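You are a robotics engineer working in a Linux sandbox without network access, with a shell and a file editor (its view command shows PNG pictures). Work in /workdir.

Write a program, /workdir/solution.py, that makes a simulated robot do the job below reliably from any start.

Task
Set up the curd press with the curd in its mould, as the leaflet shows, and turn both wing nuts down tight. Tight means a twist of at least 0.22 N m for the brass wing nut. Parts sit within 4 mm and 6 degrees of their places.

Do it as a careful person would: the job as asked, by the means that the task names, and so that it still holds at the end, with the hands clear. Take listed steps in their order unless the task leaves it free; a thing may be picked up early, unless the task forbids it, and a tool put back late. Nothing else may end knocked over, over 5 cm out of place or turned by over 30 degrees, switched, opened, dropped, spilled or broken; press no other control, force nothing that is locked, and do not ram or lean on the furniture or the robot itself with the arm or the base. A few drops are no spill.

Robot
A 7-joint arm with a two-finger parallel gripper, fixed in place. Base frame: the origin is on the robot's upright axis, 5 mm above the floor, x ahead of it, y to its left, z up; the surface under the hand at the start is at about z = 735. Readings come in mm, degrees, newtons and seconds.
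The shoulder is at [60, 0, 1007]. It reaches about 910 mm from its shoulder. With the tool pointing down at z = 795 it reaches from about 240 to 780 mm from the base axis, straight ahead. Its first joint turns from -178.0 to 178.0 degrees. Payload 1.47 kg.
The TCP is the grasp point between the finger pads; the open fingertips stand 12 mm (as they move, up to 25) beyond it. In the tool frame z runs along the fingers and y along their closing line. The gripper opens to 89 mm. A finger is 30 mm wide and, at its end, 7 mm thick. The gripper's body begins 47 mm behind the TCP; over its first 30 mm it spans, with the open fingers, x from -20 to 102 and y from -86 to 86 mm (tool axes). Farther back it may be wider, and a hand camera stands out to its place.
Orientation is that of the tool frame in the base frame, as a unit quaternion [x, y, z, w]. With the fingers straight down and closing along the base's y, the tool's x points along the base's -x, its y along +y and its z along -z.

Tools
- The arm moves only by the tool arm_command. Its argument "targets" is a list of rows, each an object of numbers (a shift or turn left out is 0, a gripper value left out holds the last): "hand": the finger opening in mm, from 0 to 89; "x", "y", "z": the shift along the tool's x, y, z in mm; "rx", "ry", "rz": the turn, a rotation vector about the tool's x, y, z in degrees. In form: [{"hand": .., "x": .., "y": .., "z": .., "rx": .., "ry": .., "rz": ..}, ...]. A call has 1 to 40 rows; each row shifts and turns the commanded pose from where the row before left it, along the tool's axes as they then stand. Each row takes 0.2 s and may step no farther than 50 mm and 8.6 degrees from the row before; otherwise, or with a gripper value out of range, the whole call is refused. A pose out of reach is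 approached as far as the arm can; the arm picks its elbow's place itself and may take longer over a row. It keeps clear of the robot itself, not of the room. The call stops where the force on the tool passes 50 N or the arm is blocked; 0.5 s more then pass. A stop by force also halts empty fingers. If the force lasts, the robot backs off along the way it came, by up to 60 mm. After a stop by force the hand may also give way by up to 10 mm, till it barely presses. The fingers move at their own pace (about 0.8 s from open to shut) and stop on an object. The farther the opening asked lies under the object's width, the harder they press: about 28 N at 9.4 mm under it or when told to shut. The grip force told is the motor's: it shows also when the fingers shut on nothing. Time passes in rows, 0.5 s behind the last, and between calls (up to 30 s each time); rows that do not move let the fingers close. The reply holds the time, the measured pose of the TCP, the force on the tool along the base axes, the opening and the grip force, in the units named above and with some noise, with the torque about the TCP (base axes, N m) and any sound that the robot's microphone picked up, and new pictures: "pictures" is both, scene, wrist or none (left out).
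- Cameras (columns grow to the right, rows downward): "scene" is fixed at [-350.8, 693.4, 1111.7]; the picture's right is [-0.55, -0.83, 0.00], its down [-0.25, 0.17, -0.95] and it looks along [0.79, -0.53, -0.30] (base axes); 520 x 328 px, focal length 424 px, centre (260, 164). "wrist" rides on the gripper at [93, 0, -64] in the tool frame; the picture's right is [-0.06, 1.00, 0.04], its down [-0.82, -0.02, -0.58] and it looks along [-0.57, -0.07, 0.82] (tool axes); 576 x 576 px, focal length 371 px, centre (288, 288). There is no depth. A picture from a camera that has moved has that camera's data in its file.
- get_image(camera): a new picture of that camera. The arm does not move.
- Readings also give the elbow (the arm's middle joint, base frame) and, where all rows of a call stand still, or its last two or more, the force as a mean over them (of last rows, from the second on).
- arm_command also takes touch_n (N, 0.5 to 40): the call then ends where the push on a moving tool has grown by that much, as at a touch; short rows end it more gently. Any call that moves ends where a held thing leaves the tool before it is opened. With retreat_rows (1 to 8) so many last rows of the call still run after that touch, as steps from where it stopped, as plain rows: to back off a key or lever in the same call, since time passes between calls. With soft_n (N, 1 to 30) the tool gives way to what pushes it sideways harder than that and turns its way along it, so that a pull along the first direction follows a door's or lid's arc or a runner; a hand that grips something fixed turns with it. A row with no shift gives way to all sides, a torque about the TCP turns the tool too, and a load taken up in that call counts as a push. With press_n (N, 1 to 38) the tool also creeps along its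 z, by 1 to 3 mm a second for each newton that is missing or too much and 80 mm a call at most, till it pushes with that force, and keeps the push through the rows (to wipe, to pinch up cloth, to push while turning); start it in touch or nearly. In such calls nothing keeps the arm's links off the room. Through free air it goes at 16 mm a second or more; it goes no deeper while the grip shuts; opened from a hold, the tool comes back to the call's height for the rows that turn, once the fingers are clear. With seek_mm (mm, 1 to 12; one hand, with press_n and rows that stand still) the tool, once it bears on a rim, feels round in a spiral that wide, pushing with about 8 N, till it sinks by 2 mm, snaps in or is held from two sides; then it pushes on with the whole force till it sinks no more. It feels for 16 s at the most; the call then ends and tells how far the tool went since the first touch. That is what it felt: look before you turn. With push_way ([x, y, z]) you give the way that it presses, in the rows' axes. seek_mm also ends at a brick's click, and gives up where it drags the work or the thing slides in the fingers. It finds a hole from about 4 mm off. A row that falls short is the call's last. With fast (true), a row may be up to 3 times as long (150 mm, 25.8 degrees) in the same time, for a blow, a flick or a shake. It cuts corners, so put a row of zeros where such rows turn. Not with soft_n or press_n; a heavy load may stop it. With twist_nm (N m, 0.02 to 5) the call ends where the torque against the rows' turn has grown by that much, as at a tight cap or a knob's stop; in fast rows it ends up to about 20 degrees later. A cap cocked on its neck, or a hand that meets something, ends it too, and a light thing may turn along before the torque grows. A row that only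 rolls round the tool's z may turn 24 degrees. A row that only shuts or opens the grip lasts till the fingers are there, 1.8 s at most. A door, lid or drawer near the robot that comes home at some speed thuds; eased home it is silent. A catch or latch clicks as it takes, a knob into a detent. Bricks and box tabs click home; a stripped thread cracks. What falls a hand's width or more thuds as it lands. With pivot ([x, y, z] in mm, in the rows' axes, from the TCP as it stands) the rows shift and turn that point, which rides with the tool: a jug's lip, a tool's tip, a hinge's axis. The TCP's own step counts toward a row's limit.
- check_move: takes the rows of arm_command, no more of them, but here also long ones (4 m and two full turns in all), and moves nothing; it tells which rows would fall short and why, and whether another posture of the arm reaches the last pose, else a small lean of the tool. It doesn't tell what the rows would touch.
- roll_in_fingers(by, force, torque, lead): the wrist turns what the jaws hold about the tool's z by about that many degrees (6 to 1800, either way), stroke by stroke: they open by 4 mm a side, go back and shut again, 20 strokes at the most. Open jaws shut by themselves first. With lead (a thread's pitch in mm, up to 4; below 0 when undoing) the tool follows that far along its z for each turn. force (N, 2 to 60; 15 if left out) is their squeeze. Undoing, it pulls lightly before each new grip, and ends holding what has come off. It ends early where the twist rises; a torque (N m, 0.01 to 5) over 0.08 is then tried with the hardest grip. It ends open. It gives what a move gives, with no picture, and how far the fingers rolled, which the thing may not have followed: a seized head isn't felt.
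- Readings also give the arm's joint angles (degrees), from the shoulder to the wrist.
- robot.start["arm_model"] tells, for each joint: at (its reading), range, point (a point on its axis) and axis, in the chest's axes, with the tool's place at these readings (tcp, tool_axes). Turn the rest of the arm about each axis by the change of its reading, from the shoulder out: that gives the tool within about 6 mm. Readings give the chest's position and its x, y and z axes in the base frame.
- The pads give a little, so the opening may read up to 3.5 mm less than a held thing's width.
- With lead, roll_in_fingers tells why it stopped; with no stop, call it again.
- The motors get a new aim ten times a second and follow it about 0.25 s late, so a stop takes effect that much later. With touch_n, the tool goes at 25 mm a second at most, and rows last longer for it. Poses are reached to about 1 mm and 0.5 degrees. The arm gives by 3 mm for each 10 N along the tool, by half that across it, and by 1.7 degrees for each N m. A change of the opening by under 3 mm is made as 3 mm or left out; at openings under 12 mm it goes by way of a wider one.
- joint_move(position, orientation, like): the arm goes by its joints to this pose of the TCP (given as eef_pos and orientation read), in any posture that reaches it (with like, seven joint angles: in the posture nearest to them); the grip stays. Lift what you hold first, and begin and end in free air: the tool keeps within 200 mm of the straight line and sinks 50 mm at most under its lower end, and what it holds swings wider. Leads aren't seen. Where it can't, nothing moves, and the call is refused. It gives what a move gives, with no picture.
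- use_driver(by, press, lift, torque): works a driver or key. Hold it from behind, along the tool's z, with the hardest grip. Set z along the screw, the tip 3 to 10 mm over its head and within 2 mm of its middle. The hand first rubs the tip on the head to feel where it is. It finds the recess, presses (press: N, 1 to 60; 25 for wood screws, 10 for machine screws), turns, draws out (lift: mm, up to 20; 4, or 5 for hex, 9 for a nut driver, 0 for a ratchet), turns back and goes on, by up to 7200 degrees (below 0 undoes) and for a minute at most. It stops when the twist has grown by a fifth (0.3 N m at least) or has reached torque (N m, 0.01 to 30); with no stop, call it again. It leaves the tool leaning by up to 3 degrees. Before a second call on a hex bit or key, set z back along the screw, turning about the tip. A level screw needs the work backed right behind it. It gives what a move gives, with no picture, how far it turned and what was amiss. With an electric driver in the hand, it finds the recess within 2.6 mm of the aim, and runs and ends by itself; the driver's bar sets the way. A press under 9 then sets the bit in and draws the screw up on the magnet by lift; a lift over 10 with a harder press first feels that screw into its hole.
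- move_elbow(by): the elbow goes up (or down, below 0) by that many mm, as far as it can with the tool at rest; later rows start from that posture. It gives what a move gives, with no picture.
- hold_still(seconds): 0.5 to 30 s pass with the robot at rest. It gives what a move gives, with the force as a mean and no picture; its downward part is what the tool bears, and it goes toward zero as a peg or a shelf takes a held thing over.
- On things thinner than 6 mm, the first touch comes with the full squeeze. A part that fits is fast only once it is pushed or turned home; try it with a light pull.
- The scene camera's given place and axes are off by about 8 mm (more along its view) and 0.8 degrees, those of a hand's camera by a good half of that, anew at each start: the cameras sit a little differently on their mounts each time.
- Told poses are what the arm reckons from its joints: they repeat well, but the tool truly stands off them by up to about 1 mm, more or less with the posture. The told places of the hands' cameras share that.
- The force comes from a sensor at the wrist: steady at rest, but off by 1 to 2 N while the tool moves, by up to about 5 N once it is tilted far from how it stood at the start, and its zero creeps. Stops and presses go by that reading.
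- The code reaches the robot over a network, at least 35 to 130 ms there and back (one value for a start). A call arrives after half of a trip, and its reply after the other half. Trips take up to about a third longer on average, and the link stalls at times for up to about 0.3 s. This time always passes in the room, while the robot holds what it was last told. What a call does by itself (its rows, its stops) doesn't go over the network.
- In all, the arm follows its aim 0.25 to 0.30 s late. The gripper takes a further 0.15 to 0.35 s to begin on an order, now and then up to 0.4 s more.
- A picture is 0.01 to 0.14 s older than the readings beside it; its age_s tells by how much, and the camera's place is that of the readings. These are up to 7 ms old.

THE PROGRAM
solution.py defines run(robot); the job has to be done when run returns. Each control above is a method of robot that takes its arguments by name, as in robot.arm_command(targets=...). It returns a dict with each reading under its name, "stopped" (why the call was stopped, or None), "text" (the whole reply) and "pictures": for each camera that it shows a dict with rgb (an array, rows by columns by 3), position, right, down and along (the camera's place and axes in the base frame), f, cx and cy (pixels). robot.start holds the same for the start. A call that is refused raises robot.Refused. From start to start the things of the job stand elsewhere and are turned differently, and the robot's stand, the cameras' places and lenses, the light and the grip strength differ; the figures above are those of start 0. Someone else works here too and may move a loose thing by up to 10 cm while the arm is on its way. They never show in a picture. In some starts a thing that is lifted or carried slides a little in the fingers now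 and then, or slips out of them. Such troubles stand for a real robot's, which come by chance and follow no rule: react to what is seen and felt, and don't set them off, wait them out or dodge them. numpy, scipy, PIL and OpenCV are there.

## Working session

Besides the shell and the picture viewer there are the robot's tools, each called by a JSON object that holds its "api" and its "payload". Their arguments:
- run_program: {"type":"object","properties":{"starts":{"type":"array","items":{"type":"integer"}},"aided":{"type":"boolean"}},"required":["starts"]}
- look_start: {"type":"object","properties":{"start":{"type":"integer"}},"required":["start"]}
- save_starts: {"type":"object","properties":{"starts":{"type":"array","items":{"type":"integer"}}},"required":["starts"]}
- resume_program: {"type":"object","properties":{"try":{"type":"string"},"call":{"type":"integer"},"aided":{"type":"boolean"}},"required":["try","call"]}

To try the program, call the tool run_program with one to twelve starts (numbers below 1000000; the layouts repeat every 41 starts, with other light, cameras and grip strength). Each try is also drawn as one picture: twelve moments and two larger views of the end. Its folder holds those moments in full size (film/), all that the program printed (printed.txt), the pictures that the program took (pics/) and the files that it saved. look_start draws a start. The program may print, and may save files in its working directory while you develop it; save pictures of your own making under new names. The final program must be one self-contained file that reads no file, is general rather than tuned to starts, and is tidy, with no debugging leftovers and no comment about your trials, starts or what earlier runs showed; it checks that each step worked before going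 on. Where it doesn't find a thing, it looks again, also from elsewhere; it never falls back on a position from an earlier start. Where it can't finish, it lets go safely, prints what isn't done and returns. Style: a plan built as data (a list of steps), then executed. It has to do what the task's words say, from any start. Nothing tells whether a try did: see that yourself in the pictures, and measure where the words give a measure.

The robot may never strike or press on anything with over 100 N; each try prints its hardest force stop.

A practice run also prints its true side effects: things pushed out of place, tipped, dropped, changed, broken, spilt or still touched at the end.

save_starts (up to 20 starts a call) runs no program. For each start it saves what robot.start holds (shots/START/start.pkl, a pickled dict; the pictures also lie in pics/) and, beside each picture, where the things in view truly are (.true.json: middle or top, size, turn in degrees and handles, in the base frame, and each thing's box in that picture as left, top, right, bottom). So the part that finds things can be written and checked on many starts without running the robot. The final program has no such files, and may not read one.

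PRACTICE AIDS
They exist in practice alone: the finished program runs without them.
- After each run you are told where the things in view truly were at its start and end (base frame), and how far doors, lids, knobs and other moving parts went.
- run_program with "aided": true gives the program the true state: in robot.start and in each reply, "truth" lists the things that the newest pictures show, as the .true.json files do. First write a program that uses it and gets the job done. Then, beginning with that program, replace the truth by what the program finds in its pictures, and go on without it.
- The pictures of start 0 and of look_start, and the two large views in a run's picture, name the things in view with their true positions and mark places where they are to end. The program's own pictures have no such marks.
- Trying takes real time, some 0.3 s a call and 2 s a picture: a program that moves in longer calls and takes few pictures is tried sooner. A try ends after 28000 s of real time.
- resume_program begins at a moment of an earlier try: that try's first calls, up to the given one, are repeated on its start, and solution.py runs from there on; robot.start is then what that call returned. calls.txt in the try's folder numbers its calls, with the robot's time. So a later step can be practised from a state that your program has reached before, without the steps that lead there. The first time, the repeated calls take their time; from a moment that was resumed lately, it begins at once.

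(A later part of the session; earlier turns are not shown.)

{"api": "run_program", "payload": {"starts": [20,1,2,14,16,22], "aided": true}}

```text
start 20: the program ran to its end; ended at 1011 s after 467 calls; force stops 0; side effects: press nut0 is still touched; picture: runs/014_start20/film.png
truly, at the start (base frame, mm): curd press base middle [415.0, -81.0, 853.0], turned -177.0 degrees; steel drip dish middle [437.0, 139.0, 760.0], turned -96.0 degrees; white mould middle [357.0, 265.0, 783.0], turned -107.0 degrees; round curd middle [609.0, 394.0, 770.0], turned 101.0 degrees; blue follower disc middle [352.0, 374.0, 768.0], turned -44.0 degrees; wooden pusher block middle [402.0, -410.0, 772.0], turned 119.0 degrees; pressure bar middle [539.0, -284.0, 758.0], turned 5.0 degrees; black spacer middle [348.0, -218.0, 758.0], turned -144.0 degrees; black spacer middle [518.0, -231.0, 758.0], turned 175.0 degrees; brass wing nut middle [380.0, -339.0, 758.0], turned -103.0 degrees; brass wing nut middle [476.0, -419.0, 758.0], turned -108.0 degrees; leaflet middle [712.0, 11.0, 885.0], turned -86.0 degrees
truly, at the end (base frame, mm): curd press base middle [415.0, -94.0, 853.0], turned 174.0 degrees; steel drip dish middle [416.0, -96.0, 801.0], turned 144.0 degrees; white mould middle [415.0, -95.0, 828.0], turned 166.0 degrees; blue follower disc middle [416.0, -95.0, 860.0], turned -133.0 degrees; wooden pusher block middle [417.0, -95.0, 877.0], turned 104.0 degrees; pressure bar middle [416.0, -95.0, 911.0], turned -7.0 degrees; black spacer middle [503.0, -104.0, 934.0], turned -63.0 degrees; black spacer middle [328.0, -85.0, 924.0], turned 70.0 degrees; brass wing nut middle [503.0, -76.0, 953.0], turned -37.0 degrees; brass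 wing nut middle [329.0, -85.0, 946.0], turned 79.0 degrees; leaflet middle [712.0, 11.0, 885.0], turned -86.0 degrees; small slate board middle [514.0, 270.0, 752.0], turned 46.0 degrees

start 1: the program ran to its end; ended at 1009 s after 456 calls; force stops 0; side effects: none; picture: runs/014_start1/film.png
truly, at the start (base frame, mm): curd press base middle [509.0, 306.0, 842.0], turned -69.0 degrees; steel drip dish middle [325.0, 462.0, 758.0], turned -46.0 degrees; white mould middle [446.0, 551.0, 779.0], turned 170.0 degrees; round curd middle [312.0, 748.0, 768.0], turned 68.0 degrees; blue follower disc middle [172.0, 629.0, 766.0], turned -98.0 degrees; wooden pusher block middle [718.0, -83.0, 769.0], turned -38.0 degrees; pressure bar middle [748.0, 114.0, 756.0], turned -62.0 degrees; black spacer middle [708.0, 279.0, 756.0], turned 60.0 degrees; black spacer middle [607.0, 57.0, 756.0], turned -178.0 degrees; brass wing nut middle [833.0, 201.0, 756.0], turned -73.0 degrees; brass wing nut middle [635.0, 159.0, 756.0], turned 116.0 degrees; small slate board middle [317.0, 612.0, 751.0], turned -103.0 degrees
truly, at the end (base frame, mm): curd press base middle [509.0, 307.0, 842.0], turned -69.0 degrees; steel drip dish middle [510.0, 307.0, 795.0], turned 91.0 degrees; white mould middle [510.0, 307.0, 819.0], turned 173.0 degrees; blue follower disc middle [511.0, 308.0, 849.0], turned -113.0 degrees; wooden pusher block middle [510.0, 309.0, 863.0], turned -86.0 degrees; pressure bar middle [508.0, 307.0, 893.0], turned 111.0 degrees; black spacer middle [481.0, 380.0, 909.0], turned 141.0 degrees; black spacer middle [537.0, 234.0, 910.0], turned -170.0 degrees; brass wing nut middle [537.0, 234.0, 929.0], turned 27.0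 degrees; brass wing nut middle [481.0, 380.0, 928.0], turned -31.0 degrees; leaflet middle [725.0, 514.0, 883.0], turned -51.0 degrees; small slate board middle [317.0, 612.0, 751.0], turned -103.0 degrees
truly, parts that move: pod machine lid turns from 0 (shut) to 95 (open) degrees: -0 at the start, -0 to -0 on the way, -0 at the end; baking counter top first drawer slides from 0 (shut) to 435 (open) mm: 0 at the start, 0 to 0 on the way, 0 at the end

start 2: the program ran to its end; ended at 1002 s after 452 calls; force stops 0; side effects: none; picture: runs/014_start2/film.png
truly, at the start (base frame, mm): curd press base middle [536.0, 229.0, 857.0], turned -41.0 degrees; steel drip dish middle [326.0, 364.0, 760.0], turned -52.0 degrees; white mould middle [241.0, 466.0, 784.0], turned 16.0 degrees; round curd middle [408.0, 636.0, 771.0], turned 81.0 degrees; blue follower disc middle [133.0, 523.0, 769.0], turned 15.0 degrees; wooden pusher block middle [507.0, 39.0, 773.0], turned -48.0 degrees; pressure bar middle [759.0, 7.0, 758.0], turned -61.0 degrees; black spacer middle [727.0, -202.0, 758.0], turned 35.0 degrees; black spacer middle [701.0, -61.0, 758.0], turned 85.0 degrees; brass wing nut middle [843.0, 34.0, 757.0], turned -169.0 degrees; brass wing nut middle [630.0, -3.0, 757.0], turned -125.0 degrees; small slate board middle [389.0, 502.0, 751.0], turned -28.0 degrees; leaflet middle [745.0, 373.0, 883.0], turned -49.0 degrees
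truly, at the end (base frame, mm): curd press base middle [535.0, 229.0, 857.0], turned -42.0 degrees; steel drip dish middle [537.0, 230.0, 803.0], turned -28.0 degrees; white mould middle [537.0, 229.0, 831.0], turned -67.0 degrees; wooden pusher block middle [539.0, 230.0, 881.0], turned -76.0 degrees; pressure bar middle [536.0, 230.0, 917.0], turned -42.0 degrees; black spacer middle [468.0, 291.0, 941.0], turned -71.0 degrees; black spacer middle [603.0, 168.0, 931.0], turned -172.0 degrees; brass wing nut middle [831.0, 58.0, 757.0], turned -159.0 degrees; brass wing nut middle [603.0, 168.0, 953.0], turned -1.0 degrees; leaflet middle [745.0, 373.0, 883.0], turned -49.0 degrees; yellow mug middle [890.0, -360.0, 966.0], turned -118.0 degrees
truly, parts that move: baking counter top first drawer slides from 0 (shut) to 435 (open) mm: 0 at the start, 0 to 0 on the way, 0 at the end

start 14: the program crashed; ended at 165 s after 80 calls; force stops 0; side effects: none; picture: runs/014_start14/film.png
truly, at the start (base frame, mm): curd press base middle [547.0, 179.0, 831.0], turned -66.0 degrees; steel drip dish middle [420.0, 362.0, 744.0], turned -44.0 degrees; white mould middle [300.0, 480.0, 765.0], turned -115.0 degrees; round curd middle [497.0, 608.0, 756.0], turned -154.0 degrees; blue follower disc middle [304.0, 618.0, 751.0], turned 156.0 degrees; wooden pusher block middle [854.0, -6.0, 755.0], turned -99.0 degrees; pressure bar middle [592.0, -80.0, 742.0], turned 123.0 degrees; black spacer middle [908.0, -117.0, 742.0], turned 40.0 degrees; black spacer middle [767.0, -101.0, 742.0], turned 150.0 degrees; brass wing nut middle [699.0, -33.0, 741.0], turned -55.0 degrees; brass wing nut middle [593.0, 20.0, 741.0], turned 128.0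 degrees
truly, at the end (base frame, mm): curd press base middle [547.0, 179.0, 831.0], turned -66.0 degrees; steel drip dish middle [549.0, 179.0, 782.0], turned -51.0 degrees; white mould middle [251.0, 426.0, 765.0], turned -113.0 degrees; round curd middle [497.0, 608.0, 756.0], turned -154.0 degrees; blue follower disc middle [304.0, 618.0, 751.0], turned 156.0 degrees; wooden pusher block middle [854.0, -6.0, 755.0], turned -99.0 degrees; pressure bar middle [592.0, -80.0, 742.0], turned 123.0 degrees; black spacer middle [908.0, -117.0, 742.0], turned 40.0 degrees; black spacer middle [767.0, -101.0, 742.0], turned 150.0 degrees; brass wing nut middle [699.0, -33.0, 741.0], turned -55.0 degrees; small slate board middle [435.0, 567.0, 736.0], turned -77.0 degrees
Traceback (most recent call last):
  File "solution.py", line 1438, in run
    try: _run(_Rec(robot))
         ~~~~^^^^^^^^^^^^^
  File "solution.py", line 1388, in run
    action(*arguments)
    ~~~~~~^^^^^^^^^^^^
  File "solution.py", line 1321, in mount
    self.fetch(shape)
    ~~~~~~~~~~^^^^^^^
  File "solution.py", line 1227, in fetch
    self.pick(shape)
    ~~~~~~~~~^^^^^^^
  File "solution.py", line 1167, in pick
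    thing, grasp = self.close_in(shape)
                   ~~~~~~~~~~~~~^^^^^^^
  File "solution.py", line 1143, in close_in
    thing, grasp = self.choose(shape)
                   ~~~~~~~~~~~^^^^^^^
  File "solution.py", line 1127, in choose
    self.search(shape)
    ~~~~~~~~~~~^^^^^^^
  File "solution.py", line 1117, in search
    scene.take_stock(look())
    ~~~~~~~~~~~~~~~~^^^^^^^^
  File "solution.py", line 694, in take_stock
    match = self.match(thing, views)
  File "solution.py", line 650, in match
    return agreement(thing.shape, thing.pose, thing.scale, views, self.masks(views, thing))
  File "solution.py", line 452, in agreement
    seen = (sample(mask, lines) > 0.99).all(axis=1)
            ~~~~~~^^^^^^^^^^^^^
  File "solution.py", line 224, in sample
    values = cv2.remap(image, grid.reshape(len(grid), -1, 2), None, cv2.INTER_LINEAR)
                              ~~~~~~~~~~~~^^^^^^^^^^^^^^^^^^
ValueError: cannot reshape array of size 0 into shape (0,newaxis,2)

start 16: the program crashed; ended at 215 s after 103 calls; force stops 0; side effects: none; picture: runs/014_start16/film.png
truly, at the start (base frame, mm): curd press base middle [481.0, 26.0, 838.0], turned 95.0 degrees; steel drip dish middle [407.0, 229.0, 744.0], turned 180.0 degrees; white mould middle [534.0, -476.0, 767.0], turned -124.0 degrees; round curd middle [668.0, 331.0, 758.0], turned -110.0 degrees; blue follower disc middle [353.0, 431.0, 752.0], turned 114.0 degrees; wooden pusher block middle [470.0, 398.0, 756.0], turned -90.0 degrees; pressure bar middle [580.0, -366.0, 742.0], turned 11.0 degrees; black spacer middle [516.0, -213.0, 742.0], turned 169.0 degrees; black spacer middle [418.0, -167.0, 742.0], turned 20.0 degrees; brass wing nut middle [462.0, -506.0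, 741.0], turned 52.0 degrees; brass wing nut middle [622.0, -275.0, 741.0], turned 93.0 degrees; leaflet middle [762.0, -35.0, 871.0], turned -83.0 degrees
truly, at the end (base frame, mm): curd press base middle [481.0, 26.0, 838.0], turned 95.0 degrees; steel drip dish middle [480.0, 26.0, 786.0], turned 151.0 degrees; white mould middle [481.0, 27.0, 813.0], turned 123.0 degrees; round curd middle [668.0, 331.0, 758.0], turned -110.0 degrees; blue follower disc middle [353.0, 431.0, 752.0], turned 114.0 degrees; wooden pusher block middle [470.0, 398.0, 756.0], turned -90.0 degrees; pressure bar middle [580.0, -366.0, 742.0], turned 11.0 degrees; black spacer middle [516.0, -213.0, 742.0], turned 169.0 degrees; black spacer middle [418.0, -167.0, 742.0], turned 20.0 degrees; brass wing nut middle [462.0, -506.0, 741.0], turned 52.0 degrees; brass wing nut middle [622.0, -275.0, 741.0], turned 93.0 degrees; small slate board middle [599.0, 323.0, 735.0], turned -90.0 degrees; leaflet middle [762.0, -35.0, 871.0], turned -83.0 degrees
truly, parts that move: baking counter top first drawer slides from 0 (shut) to 435 (open) mm: 0 at the start, 0 to 0 on the way, 0 at the end
Traceback (most recent call last):
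  File "solution.py", line 1438, in run
    try: _run(_Rec(robot))
         ~~~~^^^^^^^^^^^^^
  File "solution.py", line 1388, in run
    action(*arguments)
    ~~~~~~^^^^^^^^^^^^
  File "solution.py", line 1321, in mount
    self.fetch(shape)
    ~~~~~~~~~~^^^^^^^
  File "solution.py", line 1227, in fetch
    self.pick(shape)
    ~~~~~~~~~^^^^^^^
  File "solution.py", line 1167, in pick
    thing, grasp = self.close_in(shape)
                   ~~~~~~~~~~~~~^^^^^^^
  File "solution.py", line 1143, in close_in
    thing, grasp = self.choose(shape)
                   ~~~~~~~~~~~^^^^^^^
  File "solution.py", line 1127, in choose
    self.search(shape)
    ~~~~~~~~~~~^^^^^^^
  File "solution.py", line 1117, in search
    scene.take_stock(look())
    ~~~~~~~~~~~~~~~~^^^^^^^^
  File "solution.py", line 694, in take_stock
    match = self.match(thing, views)
  File "solution.py", line 650, in match
    return agreement(thing.shape, thing.pose, thing.scale, views, self.masks(views, thing))
  File "solution.py", line 452, in agreement
    seen = (sample(mask, lines) > 0.99).all(axis=1)
            ~~~~~~^^^^^^^^^^^^^
  File "solution.py", line 224, in sample
    values = cv2.remap(image, grid.reshape(len(grid), -1, 2), None, cv2.INTER_LINEAR)
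                              ~~~~~~~~~~~~^^^^^^^^^^^^^^^^^^
ValueError: cannot reshape array of size 0 into shape (0,newaxis,2)

start 22: the program crashed; ended at 194 s after 96 calls; force stops 0; side effects: none; picture: runs/014_start22/film.png
truly, at the start (base frame, mm): curd press base middle [412.0, 436.0, 838.0], turned 45.0 degrees; steel drip dish middle [238.0, 517.0, 743.0], turned -126.0 degrees; white mould middle [86.0, 501.0, 766.0], turned 20.0 degrees; round curd middle [247.0, 816.0, 753.0], turned -47.0 degrees; blue follower disc middle [565.0, 388.0, 751.0], turned -162.0 degrees; wooden pusher block middle [145.0, 789.0, 755.0], turned 124.0 degrees; pressure bar middle [660.0, 399.0, 741.0], turned -123.0 degrees; black spacer middle [633.0, 221.0, 741.0], turned -40.0 degrees; black spacer middle [682.0, 152.0, 741.0], turned -153.0 degrees; brass wing nut middle [771.0, 175.0, 740.0], turned 40.0 degrees; brass wing nut middle [468.0, 298.0, 740.0], turned -101.0 degrees
truly, at the end (base frame, mm): curd press base middle [412.0, 436.0, 838.0], turned 45.0 degrees; steel drip dish middle [413.0, 437.0, 785.0], turned 126.0 degrees; white mould middle [86.0, 501.0, 766.0], turned 20.0 degrees; round curd middle [247.0, 816.0, 753.0], turned -47.0 degrees; blue follower disc middle [565.0, 388.0, 751.0], turned -162.0 degrees; wooden pusher block middle [145.0, 789.0, 755.0], turned 124.0 degrees; pressure bar middle [660.0, 399.0, 741.0], turned -123.0 degrees; black spacer middle [633.0, 221.0, 741.0], turned -40.0 degrees; black spacer middle [682.0, 152.0, 741.0], turned -153.0 degrees; brass wing nut middle [771.0, 175.0, 740.0], turned 40.0 degrees; brass wing nut middle [468.0, 298.0, 740.0], turned -101.0 degrees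; small slate board middle [136.0, 688.0, 734.0], turned -15.0 degrees
Traceback (most recent call last):
  File "solution.py", line 1438, in run
    try: _run(_Rec(robot))
         ~~~~^^^^^^^^^^^^^
  File "solution.py", line 1388, in run
    action(*arguments)
    ~~~~~~^^^^^^^^^^^^
  File "solution.py", line 1321, in mount
    self.fetch(shape)
    ~~~~~~~~~~^^^^^^^
  File "solution.py", line 1227, in fetch
    self.pick(shape)
    ~~~~~~~~~^^^^^^^
  File "solution.py", line 1167, in pick
    thing, grasp = self.close_in(shape)
                   ~~~~~~~~~~~~~^^^^^^^
  File "solution.py", line 1143, in close_in
    thing, grasp = self.choose(shape)
                   ~~~~~~~~~~~^^^^^^^
  File "solution.py", line 1127, in choose
    self.search(shape)
    ~~~~~~~~~~~^^^^^^^
  File "solution.py", line 1117, in search
    scene.take_stock(look())
    ~~~~~~~~~~~~~~~~^^^^^^^^
  File "solution.py", line 694, in take_stock
    match = self.match(thing, views)
  File "solution.py", line 650, in match
    return agreement(thing.shape, thing.pose, thing.scale, views, self.masks(views, thing))
  File "solution.py", line 452, in agreement
    seen = (sample(mask, lines) > 0.99).all(axis=1)
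            ~~~~~~^^^^^^^^^^^^^
  File "solution.py", line 224, in sample
    values = cv2.remap(image, grid.reshape(len(grid), -1, 2), None, cv2.INTER_LINEAR)
                              ~~~~~~~~~~~~^^^^^^^^^^^^^^^^^^
ValueError: cannot reshape array of size 0 into shape (0,newaxis,2)
```

```bash
cd /workdir && wc -l src/*.py dev/hook.py && cat tools/n.sh tools/build.sh tools/ed.py && cat src/1_geometry.py src/2_kit.py
```

```text
  109 src/1_geometry.py
   77 src/2_kit.py
  311 src/3_vision.py
  208 src/4_scene.py
  115 src/5_arm.py
  197 src/6_planning.py
  214 src/7_handling.py
  148 src/8_job.py
   48 dev/hook.py
 1427 total
#!/bin/bash
# n.sh 013_start0 [from to]: notes, or all lines between two call numbers
f=/workdir/runs/$1/log.txt
if [ -z "$2" ]; then grep -v '^  #' $f; else awk "/^  #$2 /{p=1} /^  #$(($3+1)) /{p=0} p" $f | sed -E "s/ t[0-9.]+ / /; s/'pictures': 'wrist'/P/; s/ \[-?[0-9]+(, -?[0-9]+){5}, (-?[0-9]+)\]/ j\2/; s/, /,/g; s/['{}]//g"; fi | sed -E 's/ +/ /g; s/\[ /[/g; s/ \]/]/g; s/(\.[0-9]{3})[0-9]+/\1/g; s/ yaw -?0.0//; s/ truetilt 0//; s/ tilt 0 s [0-9.]+//' | cut -c1-220
#!/bin/bash
cd /workdir; python3 - "$@" <<'P'
import glob,sys
s='\n\n'.join(open(f).read() for f in sorted(glob.glob('src/*.py')))
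open('dev/main.py','w').write(s)
for a in sys.argv[1:]:
    if a!='dev': s+='\n\n'+open(a).read()
if len(sys.argv)>1: s+=open('dev/hook.py').read()
open('solution.py','w').write(s)
P
def sub(f,*pairs):
    f='/workdir/'+f; s=open(f).read()
    for a,b in zip(pairs[::2],pairs[1::2]):
        assert a in s,(f,a); s=s.replace(a,b)
    open(f,'w').write(s)
def between(f,a,b,new):
    f='/workdir/'+f; s=open(f).read(); i=s.index(a); j=s.index(b,i+1) if b else len(s)
    open(f,'w').write(s[:i]+new+s[j:])
"""Set up the curd press as its leaflet shows and turn both wing nuts down tight.

Lengths are in mm and angles in degrees. A pose is a 4 x 4 matrix in the robot's base frame.
"""
import itertools
from dataclasses import dataclass, field
from functools import cached_property, lru_cache

import cv2
import numpy as np
from scipy.optimize import least_squares
from scipy.spatial import ConvexHull, cKDTree
from scipy.spatial.transform import Rotation


class Trouble(Exception):
    """A step did not work out."""


# ---------------------------------------------------------------- geometry

UP = np.array([0.0, 0.0, 1.0])


def shift(x=0.0, y=0.0, z=0.0):
    pose = np.eye(4)
    pose[:3, 3] = x, y, z
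    return pose


def turn(x=0.0, y=0.0, z=0.0):
    """The turn by a rotation vector."""
    pose = np.eye(4)
    pose[:3, :3] = cv2.Rodrigues(np.radians([x, y, z]))[0]
    return pose


def inverse(pose):
    return np.linalg.inv(pose)


def origin(pose):
    return pose[:3, 3].copy()


def rotation_vector(pose):
    return Rotation.from_matrix(pose[:3, :3]).as_rotvec(degrees=True)


def turn_exactly(pose):
    """The pose with its rounded axes made square again."""
    return shift(*origin(pose)) @ turn(*rotation_vector(pose))


def moved_to(pose, point):
    """The same orientation at another point."""
    return shift(*(point - origin(pose))) @ pose


def raised(pose, height):
    return shift(z=height) @ pose


def apply(pose, points):
    return np.asarray(points, float) @ pose[:3, :3].T + pose[:3, 3]


def norm(vectors):
    return np.linalg.norm(vectors, axis=-1)


def unit(vectors):
    return vectors / np.maximum(norm(vectors), 1e-9)[..., None]


def wrap(angle):
    return (angle + 180) % 360 - 180


def direction(angle):
    return np.array([np.cos(np.radians(angle)), np.sin(np.radians(angle)), 0.0])


def azimuth(vector):
    return np.degrees(np.arctan2(vector[1], vector[0]))


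def swing_between(a, b):
    """The rotation vector of the shortest turn from one unit vector to another."""
    axis = np.cross(a, b)
    return unit(axis) * np.degrees(np.arctan2(norm(axis), a @ b))


def tilt(pose):
    return norm(swing_between(UP, pose[:3, 2]))


def circle(radius, z, x=0.0, count=36):
    angles = np.linspace(0, 2 * np.pi, count, endpoint=False)
    return np.c_[x + radius * np.cos(angles), radius * np.sin(angles), np.full(count, z)]


def lathe(*profile, x=0.0):
    """Points on a round body, from (radius, z) pairs."""
    return np.vstack([circle(radius, z, x) for radius, z in profile])


def lattice(xs, ys, zs):
    return np.array(list(itertools.product(xs, ys, zs)), float)
# ---------------------------------------------------------------- the kit
# Nominal sizes, each from the middle of the part's underside. The kit's scale is measured.

NOMINAL_TABLE_Z, SLATE_TOP, LEAFLET_ASPECT = 735.0, 6.0, 0.8
ROD_X, ROD_TOP, BASE_TOP = 85.0, 203.0, 40.0
THREAD_START, THREAD_PITCH = 192.0, 1.25
WING = [(7, 3), (19, 11), (22, 17), (22, 20.5), (19.5, 23), (16.5, 23), (7, 12.5)]


@dataclass(frozen=True, eq=False)
class Shape:
    name: str
    colour: str
    solids: list  # convex pieces, as points; together they make the outline
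    rims: list = field(default_factory=list)  # circular edges that face up
    period: int = 0  # the turn about z after which it looks the same; 0 if it is round
    rests: tuple = (0,)  # the turns about x in which it can lie, the likeliest first
    skin: list = field(default_factory=list)  # points on it, where its corners lie far apart

    @cached_property
    def points(self):
        return np.vstack(self.solids)


TABLE = Shape("table", "table", [lattice((-280, 280), (-530, 530), (0,))], period=180)
BASE = Shape("press base", "wood",
             [np.vstack([lattice((-125, 125), (-85, 85), (3, 37)),
                         lattice((-123, 123), (-83, 83), (0, 40))])],
             [circle(3.3, ROD_TOP, x) for x in (-ROD_X, ROD_X)], 180,
             skin=[lattice(np.linspace(-125, 125, 26), np.linspace(-85, 85, 18), (BASE_TOP,))]
             + [circle(4, z, x, 4) for x in (-ROD_X, ROD_X) for z in np.arange(ROD_TOP, 40, -8)])
DISH = Shape("drip dish", "steel", [lathe((30, 0), (55, 21), (54.5, 22))])  # its wall mirrors
MOULD = Shape("mould", "white", [lathe((32.5, 0), (33.5, 1), (33.5, 66))])
CURD = Shape("curd", "cream", [lathe((26, 0), (28.3, 5), (29, 21), (28.3, 37), (26, 42))])
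FOLLOWER = Shape("follower", "blue", [lathe((28.3, 0), (29.3, 1), (29.3, 11), (28.3, 12)),
                                      lathe((11, 12), (11, 35), (9, 38))])
BLOCK = Shape("pusher block", "wood", [lathe((21.5, 0), (21.5, 44.5), (20, 46))])
BAR = Shape("pressure bar", "wood", [lattice((-112, 112), (-18, 18), (0, 18))],
            [circle(5, 18, x) for x in (-ROD_X, ROD_X)], 180,
            skin=[lattice(np.linspace(-112, 112, 29), (-18, 0, 18), (18,))])
SPACER = Shape("spacer", "black", [lathe((10.3, 0), (11, 1), (11, 17), (10.3, 18))])
NUT = Shape("wing nut", "brass",
            [lathe((8.5, 0), (7.7, 13))]
            + [np.array([(side * x, y, z) for x, z in WING for y in (-1.7, 1.7)])
               for side in (-1, 1)], period=180, rests=(90, 0))
LOOSE_PARTS = [BAR, DISH, MOULD, CURD, FOLLOWER, BLOCK, NUT, NUT, SPACER, SPACER]  # largest first


@dataclass(frozen=True)
class Grip:
    """A way to hold a part. The fingers may pitch about their closing line."""
    width: float
    height: float  # of the point between the pads, on the part's axis
    depth: float  # how far the fingertips pass that point
    room: float  # how much wider the fingers open
    headings: tuple = tuple(range(0, 360, 15))
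    floor: float = 0.0  # the fingers have to stay above this height
    aside: float = 0.0  # how far off the axis the point lies, along the closing line
    along: float = 0.0  # and how far along the part's x
    cant: float = 0.0  # of the closing line


RIM = Grip(5.2, 15, 6, 12, aside=52.9, cant=9)
HUB = Grip(16.8, 9, 5, 18, (0, 180))
WING_TIPS = Grip(43.3, 19.5, 9, 13, (90, 270))
# The first grip of each part is the one for fitting it; the others only move it.
GRIPS = {
    DISH: [RIM],
    MOULD: [Grip(66.8, 54, 7, 20)],
    CURD: [Grip(58, 27, 8, 20)],
    FOLLOWER: [Grip(22, 28, 7, 20, floor=12)],
    BLOCK: [Grip(42.8, 34, 8, 18)],
    BAR: [Grip(36, 11, 8, 16, (0, 180), along=along) for along in (0, -35, 35)],
    SPACER: [Grip(22, 11, 7, 14)],
    NUT: [HUB, WING_TIPS, Grip(21.5, 10.7, 9, 14, (0,), cant=90),
          Grip(21.5, 10.7, 9, 14, (0,), cant=-90)],
}
```

```bash
cd /workdir && cat src/7_handling.py src/8_job.py
```

```text
# ---------------------------------------------------------------- handling

TOUCH = 4.0  # N


class Handler:
    """Looks for things, picks them up and sets them down."""

    def __init__(self, robot):
        camera = Camera()
        self.arm, self.linkage, self.scene = Arm(robot, camera), Linkage(robot.start), Scene(camera)
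        self.held = None  # the thing in the fingers, with its pose in the tool frame
        self.grasp = self.attitude = None  # how it was taken, and how it lay
        self.bias = None  # what the fit of a held thing gives when it hasn't moved
        self.last_seen = {}  # for each shape, where one went missing

    def space(self):
        return Space(self.linkage, self.scene, self.arm.gap, self.held.solids if self.held else ())

    # moving

    def travel(self, goal):
        """Go to a pose in free air, clear of all that is known."""
        for stop in self.space().route(self.arm.tool, self.arm.joints, goal):
            self.insist(lambda: self.arm.swing(stop, self.linkage.posture(stop)))

    def insist(self, motion):
        """Make a motion through free air, going on after a stop for which there is no cause."""
        for _ in range(4):
            done = motion()
            self.check_hold()
            if done:
                return
            if norm(self.arm.force) > 15:
                break
        raise Trouble(f"the arm was stopped: {self.arm.stopped}")

    def rise(self, height):
        goal = raised(self.arm.tool, height)
        self.insist(lambda: self.arm.move(goal, 15))

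    def lower(self, pose, beyond=0.0, step=5.0, force=TOUCH):
        """Go down to a pose, or beyond, till something is touched. Gives the height still left."""
        self.arm.move(raised(pose, -beyond), step, touch_n=force)
        return self.arm.tool[2, 3] - pose[2, 3]

    # looking

    def look_from(self, pose):
        self.travel(pose)
        return self.arm.look()

    def viewpoints(self, point, distance):
        """Poses within reach, from different sides, at which the camera faces a point."""
        space, bearing, poses = self.space(), self.linkage.bearing(point), []
        for roll in (0, 120, -120, 60, -60):
            for farther, lean in itertools.product((0, 70, 140, 210), (0, 20 if not roll else -15)):
                turned = hand_pose(bearing + roll, lean)
                aim = apply(turned @ self.arm.mount, np.array([0, -0.15, 1]) * (distance + farther))
                joints = self.linkage.posture(shift(*point - aim) @ turned)
                if joints is not None and space.clearance(joints) > 25:
                    poses.append(shift(*point - aim) @ turned)
                    break
        return poses

    def opposite(self, point, pose):
        """A list with the viewpoint, if any, that faces a point most unlike the given pose."""
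        sight = (pose @ self.arm.mount)[:3, 2]
        return sorted(self.viewpoints(point, 220),
                      key=lambda other: (other @ self.arm.mount)[:3, 2] @ sight)[:1]

    def sweep(self, offset=0.0, distance=450.0):
        """Pictures from high up of everything within reach."""
        bearings = np.linspace(-42, 96, 7) + offset
        if self.linkage.bearing(origin(self.arm.tool)) > bearings.mean():
            bearings = bearings[::-1]
        middle = np.r_[self.linkage.points[0, :2], self.scene.level + 385]
        return [self.look_from(shift(*middle + distance * direction(bearing))
                               @ hand_pose(bearing, 40)) for bearing in bearings]

    def search(self, shape):
        """Look for a missing part: near where it was, then everywhere, then from elsewhere."""
        scene = self.scene
        near = np.r_[self.last_seen.get(shape, scene.base.middle)[:2], scene.level]
        self.arm.fingers(89)
        for look in (lambda: [self.look_from(pose) for pose in self.viewpoints(near, 350)[:3]],
                     lambda: self.sweep(8), lambda: self.sweep(-6, 560)):
            scene.take_stock(look())
            if any(thing.shape is shape for thing in scene.loose):
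                return
        raise Trouble(f"the {shape.name} is nowhere to be seen")

    # picking up

    def choose(self, shape):
        """The loose part of this shape that is best to take, and its grasp."""
        if not any(thing.shape is shape for thing in self.scene.loose):
            self.search(shape)
        things = [thing for thing in self.scene.loose if thing.shape is shape]
        options = [(thing, best_grasp(self.linkage, self.scene, thing)) for thing in things]
        options = [(thing, grasp) for thing, grasp in options if grasp]
        if not options:
            self.doubt(things[0], "the fingers have no way to it")
        return min(options, key=lambda option: option[1].cost)

    def doubt(self, thing, reason):
        """Forget a loose thing, so that it is looked for anew."""
        self.scene.loose.remove(thing)
        self.last_seen[thing.shape] = thing.middle
        raise Trouble(f"the {thing.shape.name} wasn't taken: {reason}")

    def close_in(self, shape):
        """Come over a part, with its grasp planned on fresh pictures from two sides."""
        thing, grasp = self.choose(shape)
        self.arm.fingers(grasp.opening)
        hover = raised(grasp.pose, HOVER)
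        views = [self.look_from(pose) for pose in self.opposite(thing.middle, hover) + [hover]]
        if not self.scene.track(thing, views):
            self.doubt(thing, "it isn't where it was")
        note(self, "tracked", thing)
        grasp = best_grasp(self.linkage, self.scene, thing)
        if not grasp:
            self.doubt(thing, "the fingers have no way to it")
        self.travel(raised(grasp.pose, HOVER))
        if abs(self.arm.gap - grasp.opening) > 3:
            self.arm.fingers(grasp.opening)
        return thing, grasp

    def shut_gently(self, width):
        """Shut on something soft, a little farther each time, till the fingers just hold it."""
        for under in (-4, 2.5, 6, 9.5):
            self.arm.fingers(width - under)
            if self.arm.squeeze > 1.8:
                break

    def pick(self, shape):
        arm = self.arm
        thing, grasp = self.close_in(shape)
        left = self.lower(grasp.pose)
        if left < 5:
            arm.settle(raised(grasp.pose, left + 2 if arm.stopped else 0), pictures="wrist")
        if left >= 5 or self.scene.presence(thing, [arm.view]) < 0.35:
            self.rise(HOVER - left)
            self.doubt(thing, "the fingers didn't get round it")
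        width = grasp.grip.width * thing.scale
        if shape is CURD:
            self.shut_gently(width)
        else:
            arm.fingers(width - 12)
        if not -7 * (shape is CURD) - 3.5 < arm.gap - width < 3.5:
            arm.fingers(grasp.opening)
            self.rise(HOVER)
            self.doubt(thing, "the fingers didn't shut on its width")
        off = origin(inverse(arm.tool) @ grasp.pose) * (1, 0, 1)  # the fingers have centred it
        self.held = Thing(shape, shift(*off) @ inverse(grasp.pose) @ thing.pose, thing.scale)
        self.grasp, self.attitude, self.hold = grasp, moved_to(thing.pose, 0), arm.gap
        self.scene.loose.remove(thing)
        self.bias = np.eye(4)
        self.bias = self.seen_in_hand(arm.look()) @ inverse(self.held.pose)
        note(self, "gripped")
        self.rise(HOVER)

    def check_hold(self):
        if self.held and (self.arm.gap < self.hold - 3 or self.arm.squeeze < 0.5):
            shape, self.held = self.held.shape, None
            self.last_seen[shape] = origin(self.arm.tool)
            raise Trouble(f"the {shape.name} slipped out of the fingers")

    def seen_in_hand(self, view):
        """The held thing's pose in the tool frame, as a picture shows it."""
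        held = self.held
        pose, _ = fit(held.shape, view.tool @ self.bias @ held.pose, held.scale, [view],
                      [view.clear], [0, 0, 6, 0, 5, 0, 0], view.tool, (20, 10, 5, 3, 2))
        return inverse(view.tool @ self.bias) @ pose

    # setting down

    def let_go(self, room):
        self.held = None
        self.arm.fingers(self.arm.gap + room)

    def set_down(self):
        """Put the held thing on a free place, where it can be taken better."""
        arm, held = self.arm, self.held
        thing = best_rest(self.linkage, self.scene, held, self.attitude, self.grasp.opening)
        pose = thing.pose @ inverse(held.pose)
        self.travel(raised(pose, HOVER))
        note(self, "over rest")
        if self.lower(raised(pose, 8)) < 2:
            self.lower(pose, 8, 1, force=2.5)
        self.let_go(self.grasp.grip.room)
        self.scene.loose.append(thing)
        self.rise(HOVER)

    def fetch(self, shape):
        """Get a part squarely into the fingers, by way of free places where it lies awkwardly."""
        for _ in range(5):
            self.pick(shape)
            if self.grasp.square:
                return
            self.set_down()
        raise Trouble(f"the {shape.name} won't stand upright")

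    def come_clear(self):
        """Lift the hand off the work, and set down whatever it holds."""
        height = self.scene.level + ROD_TOP * self.scene.scale + 60 - self.arm.tool[2, 3]
        if self.space().clearance(self.arm.joints) < 15:
            self.rise(max(height, 30))
        if self.held:
            self.set_down()


def note(*args):
    pass
# ---------------------------------------------------------------- the job

TIGHT = 0.22  # N m
WIDE_SEARCH = (32, 32, 24, 24, 16, 16, 8, 4)


@dataclass(frozen=True)
class Seat:
    """Where a part goes, in the base's frame and at nominal size."""
    shape: Shape
    height: float
    entry: float  # how far over its seat it meets what guides it
    x: float = 0.0
    guide: Shape = BASE  # the part that centres it


class Job(Handler):
    """The steps of the plan. Each one raises Trouble unless it is seen or felt to have worked."""

    def survey(self):
        arm, scene = self.arm, self.scene
        scene.base = None
        self.rise(max(0, scene.level + 350 - arm.tool[2, 3]))
        views = self.sweep()
        scene.learn_tint(views)
        scene.find_table(views)
        bases = scene.candidates(BASE, 0, scene.level, views, [view.clear for view in views])
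        if not bases:
            raise Trouble("the press base is not to be seen")
        scene.base = bases[0]
        near = self.circle_base()
        points = calibrate(scene.camera, views + near)
        scene.refine(scene.base, views + near, [20, 20, 20, 0, 0, 10, 10], reaches=WIDE_SEARCH)
        scene.refine(scene.base, near, [5, 5, 5, 0, 0, 2, 2])
        note(self, "base", scene.base)
        if (scene.match(scene.base, near) or 0) < 0.55:
            raise Trouble("the press base is not to be seen")
        scene.table[2, 3] = scene.base.foot
        scene.find_table(views)
        scene.find_furniture(views + near, points)
        scene.take_stock(views + near)
        scene.find_bare_places(views + near)
        self.feel_table()

    def circle_base(self):
        """Pictures of the base from all round, with the wrist alone turning."""
        over = shift(*origin(self.scene.base.pose) + 300 * UP)
        bearing = self.linkage.bearing(origin(over))
        return [self.look_from(over @ hand_pose(bearing + roll)) for roll in range(-150, 151, 60)]

    def feel_table(self):
        place = free_places(self.linkage, self.scene, 20)[0]
        self.arm.fingers(20)
        poses = [shift(*place + tip_reach(20) * UP) @ hand_pose(heading)
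                 for heading in range(0, 360, 30)]
        space = self.space()
        pose = max(poses, key=lambda pose: space.descent(pose, HOVER)[0])
        self.travel(raised(pose, HOVER))
        self.lower(raised(pose, 8))
        left = self.lower(pose, 8, 0.5, force=2.5)
        note(self, f"table felt {left:.2f} level {self.scene.level:.2f}")
        self.scene.table[2, 3] += left
        self.rise(HOVER)

    def seat_pose(self, seat):
        scene = self.scene
        pose = scene.base.pose @ shift(seat.x * scene.scale, 0, seat.height * scene.scale)
        for thing in scene.fitted:
            if thing.shape is seat.guide:
                pose[:2, 3] = thing.pose[:2, 3]
        return pose

    def mount(self, seat):
        """Fetch a part and put it on its seat."""
        arm, scene, shape = self.arm, self.scene, seat.shape
        self.fetch(shape)
        height = (ROD_TOP - seat.height) * scene.scale + 15
        room = self.grasp.grip.room * 0.7
        pose = best_delivery(self.linkage, scene, self.held, self.seat_pose(seat), height,
                             arm.gap + room)
        hover = raised(pose, height)
        view = self.look_from(hover)
        note(self, "over seat")
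        gate = raised(pose, seat.entry * scene.scale + 6)
        if self.lower(gate) > 3:
            raise Trouble(f"the {shape.name} met something on its way down")
        arm.settle(gate, pictures="wrist")
        note(self, "gate")
        thing = Thing(shape, pose @ self.held.pose, scene.scale)
        if shape is CURD:  # the fingers don't fit into the mould: it slides the rest of the way
            pose = raised(pose, seat.entry * scene.scale + 3 - self.held.pose[2, 3] + tip_reach(arm.gap))
        left = self.lower(pose, 0 if shape in (CURD, SPACER) else 5, 1.5, 3)
        if left > 3 and shape is not CURD:
            note(self, f"caught {left:.1f}")
            arm.command([{"x": 0.0}] * 5, press_n=5, seek_mm=3)
            left = arm.tool[2, 3] - pose[2, 3]
        note(self, f"left {left:.1f}")
        if abs(left) > (10 if shape is SPACER else 3):
            raise Trouble(f"the {shape.name} didn't come to rest on its seat")
        if shape is NUT:
            self.run_down()
            thing.pose = arm.tool @ self.held.pose
        self.let_go(room)
        self.rise(hover[2, 3] - arm.tool[2, 3])
        scene.fitted.append(thing)
        arm.fingers(89, pictures="wrist")
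        views = [arm.view] + [self.look_from(pose) for pose in self.opposite(thing.middle, arm.tool)]
        scene.refine(thing, views, [3, 3, 3, 0, 0, 10 * bool(shape.period), 0])
        note(self, f"fitted match {scene.match(thing, views)} {scene.presence(thing, views)}", thing)

    def turn_nut(self, angle, step, **options):
        count = round(abs(angle) / step)
        row = {"rz": angle / count, "z": THREAD_PITCH * max(angle, 0) / 360 / count}
        return self.arm.command([row] * count + [{"x": 0.0}] * 2, **options)

    def run_down(self):
        arm = self.arm
        for _ in range(24):
            if arm.joints[6] > -15:
                arm.fingers(WING_TIPS.width * self.scene.scale + 12)
                self.turn_nut(-180, 20)
                arm.fingers(0)
            if not self.turn_nut(180, 15, twist_nm=0.3):
                return
        raise Trouble("the wing nut turns without getting tight")


def run(robot):
    job = Job(robot)
    plan = [("look the table over", job.survey, ())]
    for seat in (Seat(DISH, 40, 6), Seat(MOULD, 44, 6, guide=DISH), Seat(CURD, 48, 62, guide=MOULD),
                 Seat(FOLLOWER, 90, 20, guide=MOULD), Seat(BLOCK, 102, 26, guide=FOLLOWER),
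                 Seat(BAR, 148.5, 54.5), Seat(SPACER, 166.5, 36.5, -ROD_X),
                 Seat(SPACER, 166.5, 36.5, ROD_X), Seat(NUT, THREAD_START, 11, -ROD_X),
                 Seat(NUT, THREAD_START, 11, ROD_X)):
        plan.append((f"fit the {seat.shape.name}", job.mount, (seat,)))
    for text, action, arguments in plan:
        for attempt in range(4):
            try:
                print("==", text)
                if attempt:
                    job.come_clear()
                action(*arguments)
                break
            except (Trouble, robot.Refused) as trouble:
                print(f"{text}: {trouble}")
        else:
            return
```

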